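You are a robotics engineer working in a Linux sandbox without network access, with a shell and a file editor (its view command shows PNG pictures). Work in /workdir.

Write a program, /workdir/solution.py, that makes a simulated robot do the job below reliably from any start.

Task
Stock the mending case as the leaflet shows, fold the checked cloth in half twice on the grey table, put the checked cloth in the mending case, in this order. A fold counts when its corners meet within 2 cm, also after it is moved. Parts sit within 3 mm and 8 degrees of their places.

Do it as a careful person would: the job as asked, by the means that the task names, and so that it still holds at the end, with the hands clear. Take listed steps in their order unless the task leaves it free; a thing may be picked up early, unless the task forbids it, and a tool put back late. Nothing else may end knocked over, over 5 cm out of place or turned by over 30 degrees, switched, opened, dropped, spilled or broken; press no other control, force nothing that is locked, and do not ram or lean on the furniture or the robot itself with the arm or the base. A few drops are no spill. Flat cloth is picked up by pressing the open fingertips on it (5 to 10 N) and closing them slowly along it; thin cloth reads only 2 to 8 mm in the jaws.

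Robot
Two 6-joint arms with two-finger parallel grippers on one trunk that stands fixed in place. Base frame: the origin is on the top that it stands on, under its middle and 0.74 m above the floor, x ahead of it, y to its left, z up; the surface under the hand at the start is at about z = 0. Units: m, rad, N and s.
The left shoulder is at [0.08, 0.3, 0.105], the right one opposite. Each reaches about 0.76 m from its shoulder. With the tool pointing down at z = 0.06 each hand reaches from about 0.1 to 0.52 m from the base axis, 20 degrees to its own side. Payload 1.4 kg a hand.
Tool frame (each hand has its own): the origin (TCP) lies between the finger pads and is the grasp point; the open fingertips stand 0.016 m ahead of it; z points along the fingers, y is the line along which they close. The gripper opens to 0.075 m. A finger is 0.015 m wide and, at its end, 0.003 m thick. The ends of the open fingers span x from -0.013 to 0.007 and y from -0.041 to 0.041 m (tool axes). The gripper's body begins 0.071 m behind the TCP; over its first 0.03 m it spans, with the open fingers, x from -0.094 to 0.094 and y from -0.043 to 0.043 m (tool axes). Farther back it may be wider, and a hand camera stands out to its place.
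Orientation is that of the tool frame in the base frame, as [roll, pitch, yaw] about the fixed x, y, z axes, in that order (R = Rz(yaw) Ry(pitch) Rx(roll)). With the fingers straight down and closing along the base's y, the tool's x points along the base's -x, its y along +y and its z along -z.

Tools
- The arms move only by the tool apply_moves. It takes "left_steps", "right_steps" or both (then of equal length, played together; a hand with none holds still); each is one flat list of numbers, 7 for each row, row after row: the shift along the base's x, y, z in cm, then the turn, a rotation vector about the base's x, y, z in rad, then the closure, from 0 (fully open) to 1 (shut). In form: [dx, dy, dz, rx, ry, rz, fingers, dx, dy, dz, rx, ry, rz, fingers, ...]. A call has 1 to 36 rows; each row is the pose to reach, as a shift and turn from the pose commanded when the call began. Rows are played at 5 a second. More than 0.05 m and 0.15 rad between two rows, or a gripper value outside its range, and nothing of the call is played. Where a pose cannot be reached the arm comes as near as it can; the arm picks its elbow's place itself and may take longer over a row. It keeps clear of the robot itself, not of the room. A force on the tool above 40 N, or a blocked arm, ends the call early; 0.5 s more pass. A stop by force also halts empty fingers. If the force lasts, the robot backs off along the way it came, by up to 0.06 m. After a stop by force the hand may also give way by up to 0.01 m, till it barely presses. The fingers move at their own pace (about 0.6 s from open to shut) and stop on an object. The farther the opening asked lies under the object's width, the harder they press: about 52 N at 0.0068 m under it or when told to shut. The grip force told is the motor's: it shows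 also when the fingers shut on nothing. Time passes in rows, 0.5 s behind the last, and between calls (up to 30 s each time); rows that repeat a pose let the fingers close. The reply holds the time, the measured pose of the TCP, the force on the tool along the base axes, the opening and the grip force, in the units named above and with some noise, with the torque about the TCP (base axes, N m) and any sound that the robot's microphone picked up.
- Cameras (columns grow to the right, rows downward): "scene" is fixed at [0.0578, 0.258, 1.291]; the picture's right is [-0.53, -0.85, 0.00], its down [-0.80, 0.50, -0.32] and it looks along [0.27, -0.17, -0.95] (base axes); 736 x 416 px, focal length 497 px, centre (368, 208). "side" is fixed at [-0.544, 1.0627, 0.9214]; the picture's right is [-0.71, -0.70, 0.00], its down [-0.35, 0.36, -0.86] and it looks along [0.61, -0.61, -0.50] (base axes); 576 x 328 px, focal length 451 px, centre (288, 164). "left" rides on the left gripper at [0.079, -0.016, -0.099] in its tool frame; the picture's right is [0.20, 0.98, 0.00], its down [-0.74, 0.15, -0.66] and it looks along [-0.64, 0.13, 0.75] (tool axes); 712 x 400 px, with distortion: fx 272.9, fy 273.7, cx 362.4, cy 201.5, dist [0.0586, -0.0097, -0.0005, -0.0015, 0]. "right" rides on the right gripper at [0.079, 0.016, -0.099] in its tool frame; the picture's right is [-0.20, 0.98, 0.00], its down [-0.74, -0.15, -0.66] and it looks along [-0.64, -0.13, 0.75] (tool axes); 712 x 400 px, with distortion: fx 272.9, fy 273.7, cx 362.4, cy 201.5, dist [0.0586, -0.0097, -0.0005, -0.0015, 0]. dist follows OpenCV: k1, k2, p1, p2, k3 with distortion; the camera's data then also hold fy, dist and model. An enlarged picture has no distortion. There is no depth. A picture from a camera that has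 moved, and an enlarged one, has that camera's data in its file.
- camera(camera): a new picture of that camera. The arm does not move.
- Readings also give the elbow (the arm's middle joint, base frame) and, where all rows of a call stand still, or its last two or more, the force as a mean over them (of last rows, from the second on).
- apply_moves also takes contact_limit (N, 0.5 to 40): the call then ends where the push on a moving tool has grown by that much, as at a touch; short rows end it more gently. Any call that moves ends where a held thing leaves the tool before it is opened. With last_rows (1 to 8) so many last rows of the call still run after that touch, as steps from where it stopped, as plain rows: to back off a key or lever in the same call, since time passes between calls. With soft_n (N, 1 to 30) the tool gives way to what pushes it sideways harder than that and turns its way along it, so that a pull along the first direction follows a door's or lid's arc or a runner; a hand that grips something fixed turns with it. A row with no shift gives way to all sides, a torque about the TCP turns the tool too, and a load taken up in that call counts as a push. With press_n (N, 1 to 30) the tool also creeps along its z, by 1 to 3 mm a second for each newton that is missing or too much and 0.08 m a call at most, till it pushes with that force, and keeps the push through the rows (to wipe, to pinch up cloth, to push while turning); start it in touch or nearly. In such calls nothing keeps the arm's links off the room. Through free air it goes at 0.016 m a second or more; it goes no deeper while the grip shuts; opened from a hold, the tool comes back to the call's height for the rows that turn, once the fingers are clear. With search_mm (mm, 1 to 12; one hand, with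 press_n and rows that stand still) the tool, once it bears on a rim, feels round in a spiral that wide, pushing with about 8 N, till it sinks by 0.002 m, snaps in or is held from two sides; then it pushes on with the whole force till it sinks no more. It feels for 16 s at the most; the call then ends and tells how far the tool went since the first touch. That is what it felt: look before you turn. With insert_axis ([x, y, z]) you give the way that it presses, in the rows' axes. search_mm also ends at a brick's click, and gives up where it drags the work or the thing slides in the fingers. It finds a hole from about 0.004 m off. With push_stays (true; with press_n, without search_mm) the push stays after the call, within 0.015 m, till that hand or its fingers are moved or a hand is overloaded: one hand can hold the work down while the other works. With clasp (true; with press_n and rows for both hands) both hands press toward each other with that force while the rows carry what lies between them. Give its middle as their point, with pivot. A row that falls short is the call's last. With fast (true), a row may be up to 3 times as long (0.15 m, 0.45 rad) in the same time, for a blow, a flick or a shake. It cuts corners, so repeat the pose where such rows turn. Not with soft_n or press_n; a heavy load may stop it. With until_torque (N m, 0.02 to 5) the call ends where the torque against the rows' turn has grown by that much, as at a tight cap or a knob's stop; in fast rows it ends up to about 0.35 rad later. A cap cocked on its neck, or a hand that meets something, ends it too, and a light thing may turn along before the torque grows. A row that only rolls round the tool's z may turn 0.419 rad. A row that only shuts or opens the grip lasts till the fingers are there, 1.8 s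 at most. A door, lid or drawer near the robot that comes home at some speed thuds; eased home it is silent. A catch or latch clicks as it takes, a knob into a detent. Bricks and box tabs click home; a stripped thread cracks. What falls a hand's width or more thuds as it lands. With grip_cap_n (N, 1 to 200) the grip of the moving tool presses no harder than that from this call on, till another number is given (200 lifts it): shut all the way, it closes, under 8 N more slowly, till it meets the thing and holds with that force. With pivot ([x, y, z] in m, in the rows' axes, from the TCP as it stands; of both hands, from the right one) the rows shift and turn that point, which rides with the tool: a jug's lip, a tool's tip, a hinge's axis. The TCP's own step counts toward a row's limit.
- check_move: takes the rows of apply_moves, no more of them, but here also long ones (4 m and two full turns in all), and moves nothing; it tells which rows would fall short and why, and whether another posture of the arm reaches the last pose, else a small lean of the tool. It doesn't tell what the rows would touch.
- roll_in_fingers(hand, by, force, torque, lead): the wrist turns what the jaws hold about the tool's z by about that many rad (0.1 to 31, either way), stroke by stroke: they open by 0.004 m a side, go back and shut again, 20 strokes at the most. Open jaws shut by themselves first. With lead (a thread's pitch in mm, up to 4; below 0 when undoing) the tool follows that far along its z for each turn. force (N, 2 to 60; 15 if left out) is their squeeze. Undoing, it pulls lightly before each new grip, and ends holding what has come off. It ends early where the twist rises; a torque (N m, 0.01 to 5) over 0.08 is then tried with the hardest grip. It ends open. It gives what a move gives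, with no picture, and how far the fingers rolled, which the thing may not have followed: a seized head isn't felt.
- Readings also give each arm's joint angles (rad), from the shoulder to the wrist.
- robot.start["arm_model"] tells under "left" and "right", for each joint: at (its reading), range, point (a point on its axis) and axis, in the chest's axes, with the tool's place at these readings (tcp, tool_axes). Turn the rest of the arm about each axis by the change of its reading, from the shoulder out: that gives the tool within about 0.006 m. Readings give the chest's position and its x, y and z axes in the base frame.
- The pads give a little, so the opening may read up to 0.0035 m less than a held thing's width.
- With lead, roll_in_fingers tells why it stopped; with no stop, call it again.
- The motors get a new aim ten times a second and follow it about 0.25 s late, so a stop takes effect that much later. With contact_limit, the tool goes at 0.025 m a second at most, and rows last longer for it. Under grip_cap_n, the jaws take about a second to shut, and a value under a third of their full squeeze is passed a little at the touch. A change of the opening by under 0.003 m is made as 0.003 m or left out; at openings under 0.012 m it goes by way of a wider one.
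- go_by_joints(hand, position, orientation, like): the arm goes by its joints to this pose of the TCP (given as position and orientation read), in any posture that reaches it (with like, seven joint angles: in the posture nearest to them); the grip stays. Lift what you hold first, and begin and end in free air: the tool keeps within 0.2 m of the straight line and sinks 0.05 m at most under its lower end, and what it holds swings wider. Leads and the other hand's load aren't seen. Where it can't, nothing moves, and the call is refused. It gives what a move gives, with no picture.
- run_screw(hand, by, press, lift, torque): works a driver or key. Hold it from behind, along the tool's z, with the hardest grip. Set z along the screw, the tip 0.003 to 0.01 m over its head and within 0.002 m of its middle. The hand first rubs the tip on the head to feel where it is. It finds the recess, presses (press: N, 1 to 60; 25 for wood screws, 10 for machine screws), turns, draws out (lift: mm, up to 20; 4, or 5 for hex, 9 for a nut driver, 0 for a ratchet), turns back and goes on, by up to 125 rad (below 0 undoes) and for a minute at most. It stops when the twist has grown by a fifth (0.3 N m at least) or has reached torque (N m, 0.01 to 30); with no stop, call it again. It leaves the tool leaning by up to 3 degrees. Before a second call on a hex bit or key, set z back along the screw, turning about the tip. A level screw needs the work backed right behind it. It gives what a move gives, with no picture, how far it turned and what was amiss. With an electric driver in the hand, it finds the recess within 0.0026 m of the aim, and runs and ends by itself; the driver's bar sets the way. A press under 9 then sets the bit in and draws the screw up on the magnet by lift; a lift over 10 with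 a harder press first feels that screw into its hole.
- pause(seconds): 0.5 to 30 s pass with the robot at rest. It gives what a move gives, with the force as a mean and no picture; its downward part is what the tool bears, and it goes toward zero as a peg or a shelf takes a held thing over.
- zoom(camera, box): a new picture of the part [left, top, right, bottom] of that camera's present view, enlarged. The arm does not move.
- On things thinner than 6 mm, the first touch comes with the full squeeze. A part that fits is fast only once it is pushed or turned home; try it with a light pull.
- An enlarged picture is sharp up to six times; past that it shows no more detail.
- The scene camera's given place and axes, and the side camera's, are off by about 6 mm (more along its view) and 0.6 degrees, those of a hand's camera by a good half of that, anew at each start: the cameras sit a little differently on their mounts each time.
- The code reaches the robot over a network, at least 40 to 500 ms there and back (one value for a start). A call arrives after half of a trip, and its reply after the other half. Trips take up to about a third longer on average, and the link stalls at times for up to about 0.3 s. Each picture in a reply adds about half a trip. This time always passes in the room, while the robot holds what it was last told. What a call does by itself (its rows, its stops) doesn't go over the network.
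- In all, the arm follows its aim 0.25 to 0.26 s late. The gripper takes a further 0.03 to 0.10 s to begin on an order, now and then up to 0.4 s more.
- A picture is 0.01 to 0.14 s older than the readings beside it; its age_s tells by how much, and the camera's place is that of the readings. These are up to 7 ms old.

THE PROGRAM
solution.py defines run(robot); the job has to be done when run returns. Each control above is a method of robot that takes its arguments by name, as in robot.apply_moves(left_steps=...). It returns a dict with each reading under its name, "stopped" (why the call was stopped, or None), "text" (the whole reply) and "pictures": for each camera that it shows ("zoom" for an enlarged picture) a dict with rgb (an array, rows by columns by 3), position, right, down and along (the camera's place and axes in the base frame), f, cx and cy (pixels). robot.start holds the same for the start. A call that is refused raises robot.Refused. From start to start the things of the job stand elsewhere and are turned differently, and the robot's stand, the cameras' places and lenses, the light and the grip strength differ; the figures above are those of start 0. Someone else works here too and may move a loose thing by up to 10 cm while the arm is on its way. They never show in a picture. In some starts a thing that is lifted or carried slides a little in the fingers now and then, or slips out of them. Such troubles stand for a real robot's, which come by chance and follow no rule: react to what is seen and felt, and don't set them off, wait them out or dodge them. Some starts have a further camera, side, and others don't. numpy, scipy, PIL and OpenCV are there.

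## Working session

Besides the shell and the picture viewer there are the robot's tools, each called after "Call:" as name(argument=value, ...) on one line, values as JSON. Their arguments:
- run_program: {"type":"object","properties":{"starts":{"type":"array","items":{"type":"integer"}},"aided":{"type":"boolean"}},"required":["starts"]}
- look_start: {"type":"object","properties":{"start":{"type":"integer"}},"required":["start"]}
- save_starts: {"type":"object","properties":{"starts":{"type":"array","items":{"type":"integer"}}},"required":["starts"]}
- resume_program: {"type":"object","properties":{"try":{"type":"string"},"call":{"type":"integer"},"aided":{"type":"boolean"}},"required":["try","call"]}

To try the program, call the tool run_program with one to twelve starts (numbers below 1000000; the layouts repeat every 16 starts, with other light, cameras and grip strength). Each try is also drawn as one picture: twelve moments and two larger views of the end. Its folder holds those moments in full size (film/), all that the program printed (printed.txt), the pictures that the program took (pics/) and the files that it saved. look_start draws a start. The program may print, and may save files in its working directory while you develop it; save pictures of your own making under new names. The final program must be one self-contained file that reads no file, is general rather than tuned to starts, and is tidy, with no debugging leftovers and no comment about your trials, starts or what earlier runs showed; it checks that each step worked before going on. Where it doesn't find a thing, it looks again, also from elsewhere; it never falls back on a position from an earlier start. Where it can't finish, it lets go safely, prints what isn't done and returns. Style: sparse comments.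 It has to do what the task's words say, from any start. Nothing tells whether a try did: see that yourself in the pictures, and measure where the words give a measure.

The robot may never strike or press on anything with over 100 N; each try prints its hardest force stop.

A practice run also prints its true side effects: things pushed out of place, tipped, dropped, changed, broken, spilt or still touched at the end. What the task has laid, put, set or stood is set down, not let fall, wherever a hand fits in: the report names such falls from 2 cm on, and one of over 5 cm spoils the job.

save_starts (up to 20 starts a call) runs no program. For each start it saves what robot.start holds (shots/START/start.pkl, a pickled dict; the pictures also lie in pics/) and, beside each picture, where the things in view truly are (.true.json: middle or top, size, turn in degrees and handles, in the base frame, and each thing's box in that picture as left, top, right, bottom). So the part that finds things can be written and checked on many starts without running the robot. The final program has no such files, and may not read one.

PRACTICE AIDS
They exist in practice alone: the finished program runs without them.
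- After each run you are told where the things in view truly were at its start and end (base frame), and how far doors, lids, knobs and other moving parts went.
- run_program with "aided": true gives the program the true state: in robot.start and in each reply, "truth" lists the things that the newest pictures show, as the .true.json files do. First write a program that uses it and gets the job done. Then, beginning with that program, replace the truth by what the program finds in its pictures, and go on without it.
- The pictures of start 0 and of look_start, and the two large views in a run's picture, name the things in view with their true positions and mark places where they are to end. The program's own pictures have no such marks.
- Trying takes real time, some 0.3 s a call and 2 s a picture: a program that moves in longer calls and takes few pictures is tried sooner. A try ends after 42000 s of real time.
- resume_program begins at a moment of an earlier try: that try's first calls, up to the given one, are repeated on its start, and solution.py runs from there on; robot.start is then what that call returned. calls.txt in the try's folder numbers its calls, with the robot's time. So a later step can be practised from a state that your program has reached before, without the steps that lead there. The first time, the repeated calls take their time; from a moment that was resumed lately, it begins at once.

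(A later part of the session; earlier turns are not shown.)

```bash
cd /workdir && ls && wc -l src/*.py && cat src/3_room.py
```

```text
build.py
bx.py
cg
cg2
cl.py
cs
devlib.py
dims.py
e.py
ed.py
el.py
f10.py
f11.py
f12.py
f13.py
f14.py
f15.py
f16.py
f2.py
f3.py
f4.py
f5.py
f6.py
f7.py
f8.py
f9.py
g1
h1
lc
lf
lg
ln
lp.py
ls2
mkvar.py
mock.py
mont.py
old
ov.py
p2.py
pics
plot.py
pm.py
rb.py
rigs
runs
shots
sm.py
solution.py
src
start0
sv.py
t.py
t1.py
t10.py
t11.py
t12.py
t13.py
t14.py
t15.py
t16.py
t17.py
t18.py
t19.py
t2.py
t20.py
t21.py
t22.py
t23.py
t24.py
t25.py
t26.py
t27.py
t28.py
t29.py
t3.py
t30.py
t31.py
t32.py
t33.py
t34.py
t4.py
t40.py
t41.py
t42.py
t43.py
t44.py
t45.py
t46.py
t5.py
t6.py
t60.py
t61.py
t62.py
t63.py
t64.py
t65.py
t66.py
t67.py
t68.py
t69.py
t7.py
t70.py
t71.py
t72.py
t73.py
t74.py
t75.py
t76.py
t77.py
t78.py
t79.py
t8.py
t80.py
t81.py
t82.py
t83.py
t84.py
t85.py
t86.py
t87.py
t88.py
t89.py
t9.py
t90.py
t91.py
t92.py
t93.py
t94.py
t95.py
t96.py
tt.py
v
wv.py
wv2.py
wv3.py
wz.py
x
   203 src/1_geometry.py
   296 src/2_vision.py
   137 src/3_room.py
   294 src/4_parts.py
   493 src/5_robot.py
   405 src/6_stock.py
   621 src/7_cloth.py
    22 src/8_run.py
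   108 src/dev_hooks.py
  2579 total


# --------------------------------------------------------------- obstacles

def box_distance(points, low, high):
    beyond = np.maximum(np.subtract(low, points), points - high)
    return norm(np.maximum(beyond, 0)) + np.minimum(beyond.max(-1), 0)


def rod_distance(points, foot, axis, radius, length):
    along = (points - foot) @ axis
    aside = np.sqrt(np.maximum(((points - foot) ** 2).sum(-1) - along ** 2, 0)) - radius
    beyond = np.maximum(-along, along - length)
    return (np.hypot(np.maximum(aside, 0), np.maximum(beyond, 0))
            + np.minimum(np.maximum(aside, beyond), 0))


def body_distance(points):
    """Distance to the robot's fixed parts."""
    near = [rod_distance(points, np.array([-.015, 0, 0]), Z, .05, .1),
            rod_distance(points, np.array([-.015, 0, .05]), unit(Z - .15 * X), .04, .9)]
    near += [box_distance(points - flat(place(root)), [-.036, -.1, 0], [.036, .1, .075]) for root in ROOTS.values()]
    return np.min(near, 0)


def self_clearance(side, joints, balls):
    """Room between a hand and the robot's body, its own shoulder and its upper arm."""
    frames = links(ROOTS[side], joints)
    shoulder = ROOTS[side] @ pose(0 * Z, rot(np.outer(joints[:, 0], Z)))
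    points = [apply(frame, balls[:, :3]) for frame in
              (frames[3], inverse(shoulder) @ frames[3], inverse(frames[0]) @ frames[3])]
    near = [body_distance(points[0]),
            box_distance(points[1], [-.04, -.03, -.03], [.06, .03, .027]),
            box_distance(points[2], [-.044, -.026, -.03], [.044, .026, .264])]
    return (np.min(near, 0) - balls[:, 3]).min(-1)


def case_distance(points):
    """Distance to the case, for points in its frame."""
    mirrored = np.stack([points[..., 0], abs(points[..., 1]), points[..., 2]], -1)
    boxes = [([CASE_FRONT, -1, 0], [TRAY_FRONT, CASE_SIDE, BOARD]),
             ([TRAY_FRONT, -1, 0], [CASE_BACK, CASE_SIDE, TRAY_FLOOR]),
             ([TRAY_FRONT, -1, 0], [TRAY_FRONT + WALL, CASE_SIDE, WALL_TOP]),
             ([CASE_BACK - WALL, -1, 0], [CASE_BACK, CASE_SIDE, WALL_TOP]),
             ([TRAY_FRONT, CASE_SIDE - WALL, 0], [CASE_BACK, CASE_SIDE, WALL_TOP])]
    radii = {'needle tube': .0115, 'thimble': .007, **dict.fromkeys(THREADS, .003)}
    return np.min([box_distance(mirrored, *box) for box in boxes]
                  + [rod_distance(points, flat(np.array(SEATS[name][:3])), Z, radius, SEATS[name][2])
                     for name, radius in radii.items()], 0)


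TABLE_HALF = np.array([.4, .6, 0])
LEAFLET = np.array([[0, .21, 0], [0, -.21, 0], [.098, -.21, .285], [.098, .21, .285]])


def best_fitting(merit, *stages):
    """Grid search for x, y and yaw, each stage round the best of the one before."""
    best = np.zeros(3)
    for axes in stages:
        states = best + grid(*axes)
        merits = np.concatenate([merit(planar(some)) for some in np.array_split(states, 20)])
        best = states[merits.argmax()]
    return planar(best), merits.max()


def find_table(view):
    points, tangents = border(rectangle(-TABLE_HALF[0], TABLE_HALF[0], TABLE_HALF[1], 0), 50)

    def merit(frames):
        agreement, shown = alignment(view, apply(frames, points), tangents)
        return (agreement * shown).mean(1)
    return best_fitting(merit, (np.arange(.15, .4, .005), span(.26, .005), [0]),
                        (span(.006, .002), span(.006, .002), span(.015, .005)))


def find_leaflet(view):
    points, tangents = border(LEAFLET, 14)
    inward = unit(np.cross(np.cross(tangents, LEAFLET.mean(0) - points), tangents))
    light = np.log(view.soft.mean(2) + 10)
    drawings = grid([.3], np.linspace(-.17, .17, 9), np.linspace(.04, .2, 5))
    drawings[:, 0] = drawings[:, 2] * LEAFLET[2, 0] / LEAFLET[2, 2]

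    def merit(frames):
        inner, outer = (view.project(apply(frames, points + k * inward)) for k in (.004, -.008))
        step = np.clip((lookup(light, inner) - lookup(light, outer)) / .2, -1, 1)
        drawn = lookup(view.colour('wood') * view.free, view.project(apply(frames, drawings))).mean(1)
        return (step * view.shows(outer)).mean(1) + np.minimum(drawn, .25)
    return best_fitting(merit, (np.arange(.4, .7, .007), span(.6, .012), span(.3, .04)),
                        (span(.008, .002), span(.012, .002), span(.04, .01)))


class Room:
    """What stands where, as far as it has been seen."""

    def __init__(self):
        self.table = self.leaflet = self.case = None
        self.parts = []

    def on_table(self, points, margin=0.):
        return (abs(apply(inverse(self.table), points)) < TABLE_HALF - margin)[..., :2].all(-1)

    def grounded(self, points):
        """The points let down onto the table or the case."""
        x, y, _ = np.moveaxis(apply(inverse(self.case), points), -1, 0)
        inside = (CASE_FRONT < x) & (x < CASE_BACK) & (abs(y) < CASE_SIDE)
        return flat(points) + np.multiply.outer(inside * np.where(x < TRAY_FRONT, BOARD, TRAY_FLOOR), Z)

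    def far_distance(self, points):
        """Distance to the leaflet and to the walls that may stand behind and beside the table."""
        local = apply(inverse(self.table), points)
        walls = np.minimum(TABLE_HALF[0] - local[..., 0], TABLE_HALF[1] + .04 - abs(local[..., 1]))
        if self.leaflet is None:
            return walls
        local = apply(inverse(self.leaflet), points)
        slope = unit(LEAFLET[2] - LEAFLET[1])
        local[..., 0] = local[..., 0] * slope[2] - local[..., 2] * slope[0]
        return np.minimum(walls, box_distance(local, [0, -.21, -1], [.15, .21, .29]))

    def distance(self, points, without=None):
        near = self.far_distance(points)
        low = points[..., 2] < .12
        things = [part.distance(points[low]) for part in self.parts if part is not without]
        if self.case is not None:
            things.append(case_distance(apply(inverse(self.case), points[low])))
        near[low] = np.min([near[low]] + things, 0)
        return near

    def in_sight(self, part, eyes):
        """From which places nothing stands before the part."""
        rays = part.middle + unit(eyes - part.middle)[:, None] * np.arange(.02, .16, .01)[:, None]
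        return np.minimum(self.distance(rays, part), body_distance(rays)).min(1) > .008

    def free_spots(self, step):
        spots = self.grounded(apply(self.table, grid(span(TABLE_HALF[0], step), span(TABLE_HALF[1], step), [0])))
        above = spots + .004 * Z
        near = [self.far_distance(above), body_distance(above), case_distance(apply(inverse(self.case), above))]
        return spots[np.min(near, 0) > .002]
```

```bash
cd /workdir && cat src/2_vision.py
```

```text
# ---------------------------------------------------------------- pictures

TABLE_TINT = np.array([-.015, -.07])
# log(R/G) and log(B/G) in neutral light, their tolerances, and brightness against the table
COLOURS = {
    'wood': (.26, -.43, .13, .2, .3, 2.5),
    'pink disc': (.6, .16, .2, .16, .3, 2.5),
    'orange disc': (.58, -.7, .16, .28, .3, 2.5),
    'teal disc': (-.65, -.06, .35, .14, .2, 2),
    'brown disc': (.38, -.28, .12, .2, .15, .7),
    'grey disc': (-.02, -.02, .12, .12, .25, 1.3),
    'pink': (.52, .15, .36, .18, .15, 1.8),
    'orange': (.48, -.44, .24, .4, .15, 1.8),
    'teal': (-.52, -.02, .42, .15, .1, 1.5),
    'brown': (.17, -.13, .2, .19, .1, .75),
    'grey': (-.05, 0, .08, .09, .2, .85),
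    'red': (1.15, -.15, .6, .28, .1, 2),
    'yellow': (.13, -1.25, .09, .75, .3, 2.5),
    'gold': (.23, -1.15, .13, .6, .15, 1.6),
    'green': (-.62, -.48, .4, .28, .1, 1.5),
    'white': (0, -.06, .13, .17, .9, 5),
    'clear': (0, -.05, .15, .15, .55, 5),
}


def blur(image, sigma):
    return cv2.GaussianBlur(image, (0, 0), sigma)


def lookup(image, pixels):
    spots = pixels.reshape(-1, 2).astype(np.float32)
    padded = np.vstack([spots, np.zeros((1024 - len(spots) % 1024, 2), np.float32)])
    values = cv2.remap(image, padded.reshape(-1, 1024, 2), None, cv2.INTER_LINEAR,
                       borderMode=cv2.BORDER_REPLICATE)
    return values.reshape(len(padded), -1)[:len(spots)].reshape(pixels.shape[:-1] + image.shape[2:])


def tint(rgb):
    return np.log((rgb[..., ::2] + 3) / (rgb[..., 1:2] + 3))


def grey_of(rgb):
    """The colour of the unsaturated surroundings in a picture."""
    pixels = rgb[::4, ::4].reshape(-1, 3).astype(np.float32)
    dull = pixels[(norm(tint(pixels) - TABLE_TINT) < .27) & (pixels.mean(1) > .8 * pixels.mean())]
    return np.median(dull if len(dull) > 200 else pixels, 0)


class View:
    """A picture without distortion, and where it was taken from."""

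    def __init__(self, rgb, focal, centre, frame, cast, screens=()):
        self.rgb, self.focal, self.centre = rgb.astype(np.float32), focal, np.array(centre)
        self.frame, self.cast, self.screens = frame, cast, screens
        self.size = np.array(rgb.shape[1::-1])
        self.soft = blur(self.rgb, .8)
        self.level = grey_of(self.rgb).mean()
        self.maps, self.hidden_below = {}, -np.inf
        hidden = np.zeros(rgb.shape[:2], np.uint8)
        for corners in screens:
            hull = cv2.convexHull(self.project(corners, np.eye(4)).round().astype(np.int32))
            cv2.fillConvexPoly(hidden, hull, 1)
        self.free = 1 - cv2.dilate(hidden, np.ones((5, 5))).astype(np.float32)
        self.free[:3] = self.free[-3:] = self.free[:, :3] = self.free[:, -3:] = 0

    @property
    def eye(self):
        return place(self.frame)

    def project(self, points, frame=None):
        frame = self.frame if frame is None else frame
        local = (points - place(frame)) @ frame[:3, :3]
        return self.centre - .5 + self.focal * local[..., :2] / np.maximum(local[..., 2:], .005)

    def ground(self, pixels, height):
        slopes = (pixels + .5 - self.centre) / self.focal
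        rays = slopes @ self.frame[:3, :2].T + self.frame[:3, 2]
        return self.eye + rays * (height - self.eye[2]) / np.minimum(rays[..., 2:], -1e-3)

    def shows(self, pixels):
        return lookup(self.free, pixels) > .5

    def scale(self, points):
        """Pixels per metre."""
        return self.focal / np.maximum((points - self.eye) @ self.frame[:3, 2], .03)

    def reduced(self, factor):
        if factor > .8:
            return self
        rgb = cv2.resize(self.rgb, None, fx=factor, fy=factor, interpolation=cv2.INTER_AREA)
        return View(rgb, self.focal * factor, self.centre * factor, self.frame, self.cast, self.screens)

    @cached_property
    def tints(self):
        return np.moveaxis(tint(self.soft) - self.cast, 2, 0).astype(np.float32)

    @cached_property
    def blueness(self):
        red, blue = self.tints
        return np.clip((blue - red - .06) / .1, 0, 1) * (blue > .03) * (self.soft.mean(2) > .15 * self.level)

    def colour(self, name):
        if name not in self.maps:
            red, blue, red_room, blue_room, dark, bright = COLOURS[name]
            light = np.log(self.soft.mean(2) / self.level + .01)
            off = (((self.tints[0] - red) / red_room) ** 2 + ((self.tints[1] - blue) / blue_room) ** 2
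                   + ((light - np.clip(light, np.log(dark), np.log(bright))) / .25) ** 2)
            self.maps[name] = (1 / (1 + off ** 3)).astype(np.float32)
        return self.maps[name]

    @cached_property
    def grain(self):
        """Direction of the colour edges as a doubled angle, fading out where they are weak."""
        light = np.log(self.soft + 15)
        dx, dy = (cv2.Sobel(light, -1, *order) / 8 for order in ((1, 0), (0, 1)))
        sums = blur(np.dstack([(dx * dx - dy * dy).sum(2), 2 * (dx * dy).sum(2), (dx * dx + dy * dy).sum(2)]), .7)
        return sums[..., :2] / (sums[..., 2:] + .03 ** 2)

    def edges(self, points, tangents, reach, steps=None):
        """The edge nearest to each outline point: which were found, where, and their normals.

        steps holds the expected change of colour across each edge, zero where it is unknown.
        """
        pixels = self.project(points)
        along = unit(self.project(points + 1e-4 * tangents) - pixels)
        across = along[:, ::-1] * [-1, 1]
        reach = np.clip(reach * self.scale(points), 2, 24)[:, None]
        offsets = span(reach.max() + 2, .5)
        spots = pixels[:, None] + across[:, None] * offsets[:, None]
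        colours = sum(lookup(self.soft, spots + along[:, None] * k) for k in (-1.5, 0, 1.5)) / 3
        slopes, offsets = colours[:, 2:] - colours[:, :-2], offsets[1:-1]
        power = norm(slopes)
        if steps is not None:
            power = np.where(norm(steps)[:, None] > 0, (slopes * unit(steps)[:, None]).sum(2), power)
        before, peak, after = power[:, :-2], power[:, 1:-1], power[:, 2:]
        offsets = offsets[1:-1]
        merit = (np.minimum(peak, .12 * self.level) * (peak >= before) * (peak >= after)
                 * np.maximum(1 - .75 * (offsets / reach) ** 2, 0))
        best = np.arange(len(points)), merit.argmax(1)
        before, peak, after = before[best], peak[best], after[best]
        offset = offsets[best[1]] + .25 * (before - after) / np.minimum(before - 2 * peak + after, -1e-6)
        found = (merit[best] > .018 * self.level) & self.shows(pixels)
        return found, (pixels + across * offset[:, None])[found], across[found]


def ring(centre, radius, count):
    angles = np.arange(count) * 2 * PI / count
    out = np.c_[np.cos(angles), np.sin(angles), 0 * angles]
    return centre + radius * out, np.cross(Z, out)


def stretch(start, end, count):
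    points = np.linspace(start, end, count + 2)[1:-1]
    return points, np.tile(unit(np.subtract(end, start)), (count, 1))


def border(corners, count):
    sides = [stretch(a, b, count) for a, b in zip(corners, np.roll(corners, -1, 0))]
    return np.vstack([side[0] for side in sides]), np.vstack([side[1] for side in sides])


def rectangle(low_x, high_x, half_y, height):
    return np.array([[low_x, -half_y, height], [high_x, -half_y, height],
                     [high_x, half_y, height], [low_x, half_y, height]])


def planar(states):
    """Frames on the table from rows of x, y and yaw."""
    return pose(flat(states), rot(np.multiply.outer(states[..., 2], Z)))


def alignment(view, points, tangents):
    """How well the picture's edges run along an outline, point by point."""
    pixels = view.project(points)
    along = unit(view.project(points + 1e-4 * tangents) - pixels)
    grain = lookup(view.grain, pixels)
    agreement = (grain[..., 0] * (along[..., 1] ** 2 - along[..., 0] ** 2)
                 - grain[..., 1] * 2 * along[..., 0] * along[..., 1])
    return agreement, view.shows(pixels)


# ---------------------------------------------------------------- the case

# The case's frame lies on the table under the middle peg, with x towards the tray.
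BOARD, WALL_TOP, TRAY_FLOOR = .011, .026, .005
CASE_FRONT, CASE_BACK, CASE_SIDE, TRAY_FRONT, WALL = -.023, .297, .117, .063, .006
TRAY_MIDDLE = np.array([.18, 0, TRAY_FLOOR])
THREADS = ('pink', 'orange', 'teal', 'brown', 'grey')
DISC_RGB = np.array([[165, 82, 110], [180, 95, 48], [52, 118, 112], [84, 56, 46], [88, 90, 90]])
WOOD_RGB = np.array([130, 93, 57])
# x, y, height of the mouth, height of the part's foot when home
SEATS = {name: (0, .09 - .045 * i, .034, BOARD) for i, name in enumerate(THREADS)}
SEATS.update({'pin pot': (.041, -.016, BOARD, .005), 'tape measure': (.041, -.084, BOARD, .005),
              'needle tube': (.042, .042, .023, .005), 'thimble': (.042, .09, .023, BOARD)})
HIDDEN_BELOW = {name: top if bottom < BOARD else 0 for name, (_, _, top, bottom) in SEATS.items()}


def case_marks():
    """Edges on the case: points, tangents, colour steps, the side that hides them, importance."""
    marks = []

    def add(outline, step=0 * X, hidden_from=0 * X, main=False):
        marks.append(np.hstack([*outline, np.tile([*step, *hidden_from, main], (len(outline[0]), 1))]))

    for name, rgb in zip(THREADS, DISC_RGB):
        add(ring([0, SEATS[name][1], .0112], .01697, 48), WOOD_RGB - rgb, main=True)
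        add(ring([0, SEATS[name][1], .034], .00185, 8))
    for name, radius, count in (('pin pot', .01435, 30), ('tape measure', .01835, 36),
                                ('needle tube', .0113, 20), ('needle tube', .0082, 20),
                                ('thimble', .0046, 12)):
        add(ring(SEATS[name][:3], radius, count))
    board, tray = rectangle(CASE_FRONT, .05, CASE_SIDE, BOARD), rectangle(TRAY_FRONT, CASE_BACK, CASE_SIDE, WALL_TOP)
    for corners, i, count in ((board, 3, 36), (board, 0, 12), (board, 2, 12), (tray, 0, 30), (tray, 1, 24), (tray, 2, 30)):
        points, tangents = stretch(corners[i], corners[i - 3], count)
        outward = np.cross(tangents[0], Z)
        add((points, tangents), [-1, 0, 1], outward, True)
        add((flat(points), tangents), [-1, 0, 1], -outward, True)
    add(stretch(tray[3], tray[0], 30), -np.ones(3))
    add(stretch(tray[3] + WALL * X, tray[0] + WALL * X, 30), np.ones(3))
    return np.vstack(marks)


CASE_MARKS = case_marks()


def case_likeness(view, frames):
    """How well the picture's colours agree with a case at each of the frames."""
    def share(colour, points):
        pixels = view.project(apply(frames, points))
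        return np.where(view.shows(pixels), lookup(view.colour(colour), pixels), .25).mean(1)

    discs = [share(name + ' disc', ring([0, SEATS[name][1], BOARD], .012, 6)[0]) for name in THREADS]
    inside = np.vstack([border(rectangle(-.019, .28, .112, BOARD), 7)[0],
                        grid([.021, .06], np.linspace(-.1, .1, 5), [BOARD])])
    wood = share('wood', inside) - share('wood', border(rectangle(-.04, .33, .15, BOARD), 5)[0])
    return np.average([*discs, wood], 0, [1, 1, 1, 1, .4, 2])


def find_case(view):
    """The case's rough frame anywhere on the table, or None."""
    spots = grid(np.arange(-.1, .75, .008), np.arange(-.85, .85, .008), [BOARD])
    pixels = view.project(spots)
    states = []
    for name in ('teal', 'pink'):
        strength = lookup(view.colour(name + ' disc'), pixels) * view.shows(pixels)
        for spot, yaw in product(spots[np.argsort(-strength)[:40]], span(PI, .07)):
            states.append(flat(spot - rot(yaw * Z) @ Y * SEATS[name][1]) + yaw * Z)
    best = states[case_likeness(view, planar(np.array(states))).argmax()]
    frames = planar(best + grid(span(.012, .002), span(.012, .002), span(.08, .02)))
    merit = case_likeness(view, frames)
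    dev('case likeness', merit.max())  #D
    return frames[merit.argmax()] if merit.max() > .45 else None


def spot_case(view, case):
    """The case's rough frame in a view whose own frame may be some degrees off."""
    def frames(changes):
        return pose(view.eye + changes[..., :3], rot(changes[..., 3:])) @ pose(-view.eye) @ case

    random = np.random.default_rng(0)
    changes = random.normal(0, np.repeat([.015, .06], 3), (6000, 6))
    for _ in range(7):
        best = changes[np.argsort(-case_likeness(view, frames(changes)))[:40]]
        changes = random.multivariate_normal(best.mean(0), 1.5 * np.cov(best.T), 1200)
    return frames(best.mean(0))


def fit_case(view, case, doubt=.004, blockers=()):
    """The camera's frame in the case's frame, fitted to the case's edges; None if they don't fit."""
    local = inverse(case) @ view.frame
    given, guess = view.frame, local.copy()
    marks = CASE_MARKS[((place(local) - CASE_MARKS[:, :3]) * CASE_MARKS[:, 9:12]).sum(1) <= 0]
    for part in blockers:
        marks = marks[~part.hides(apply(case, marks[:, :3]), view.eye)]
    reaches = [r for r in (.012, .008, .005, .003) if r <= 2 * doubt] + [.002, .0012, .0008]
    for reach in reaches:
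        used = marks[marks[:, 12] > 0] if reach > .002 else marks
        view.frame = local
        shown = view.shows(view.project(used[:, :3])).sum()
        found, pixels, across = view.edges(used[:, :3], used[:, 3:6], reach, used[:, 6:9])
        noise = max(.4, reach * np.median(view.scale(used[:, :3])) / 4)
        view.frame = given
        if found.sum() < 40:
            return None

        def misses(change):
            frame = nudged(local, change)
            miss = ((view.project(used[found, :3], frame) - pixels) * across).sum(1)
            return np.r_[miss / noise, (place(frame) - place(guess)) / doubt]
        fit = least_squares(misses, np.zeros(6), loss='cauchy', x_scale=.003, max_nfev=15)
        local = nudged(local, fit.x)
    good = (abs(fit.fun[:-3]) * noise < .8).sum()
    dev('case fit', good, shown, level=2)  #D
    return local if good > max(60, .62 * shown) else None
```

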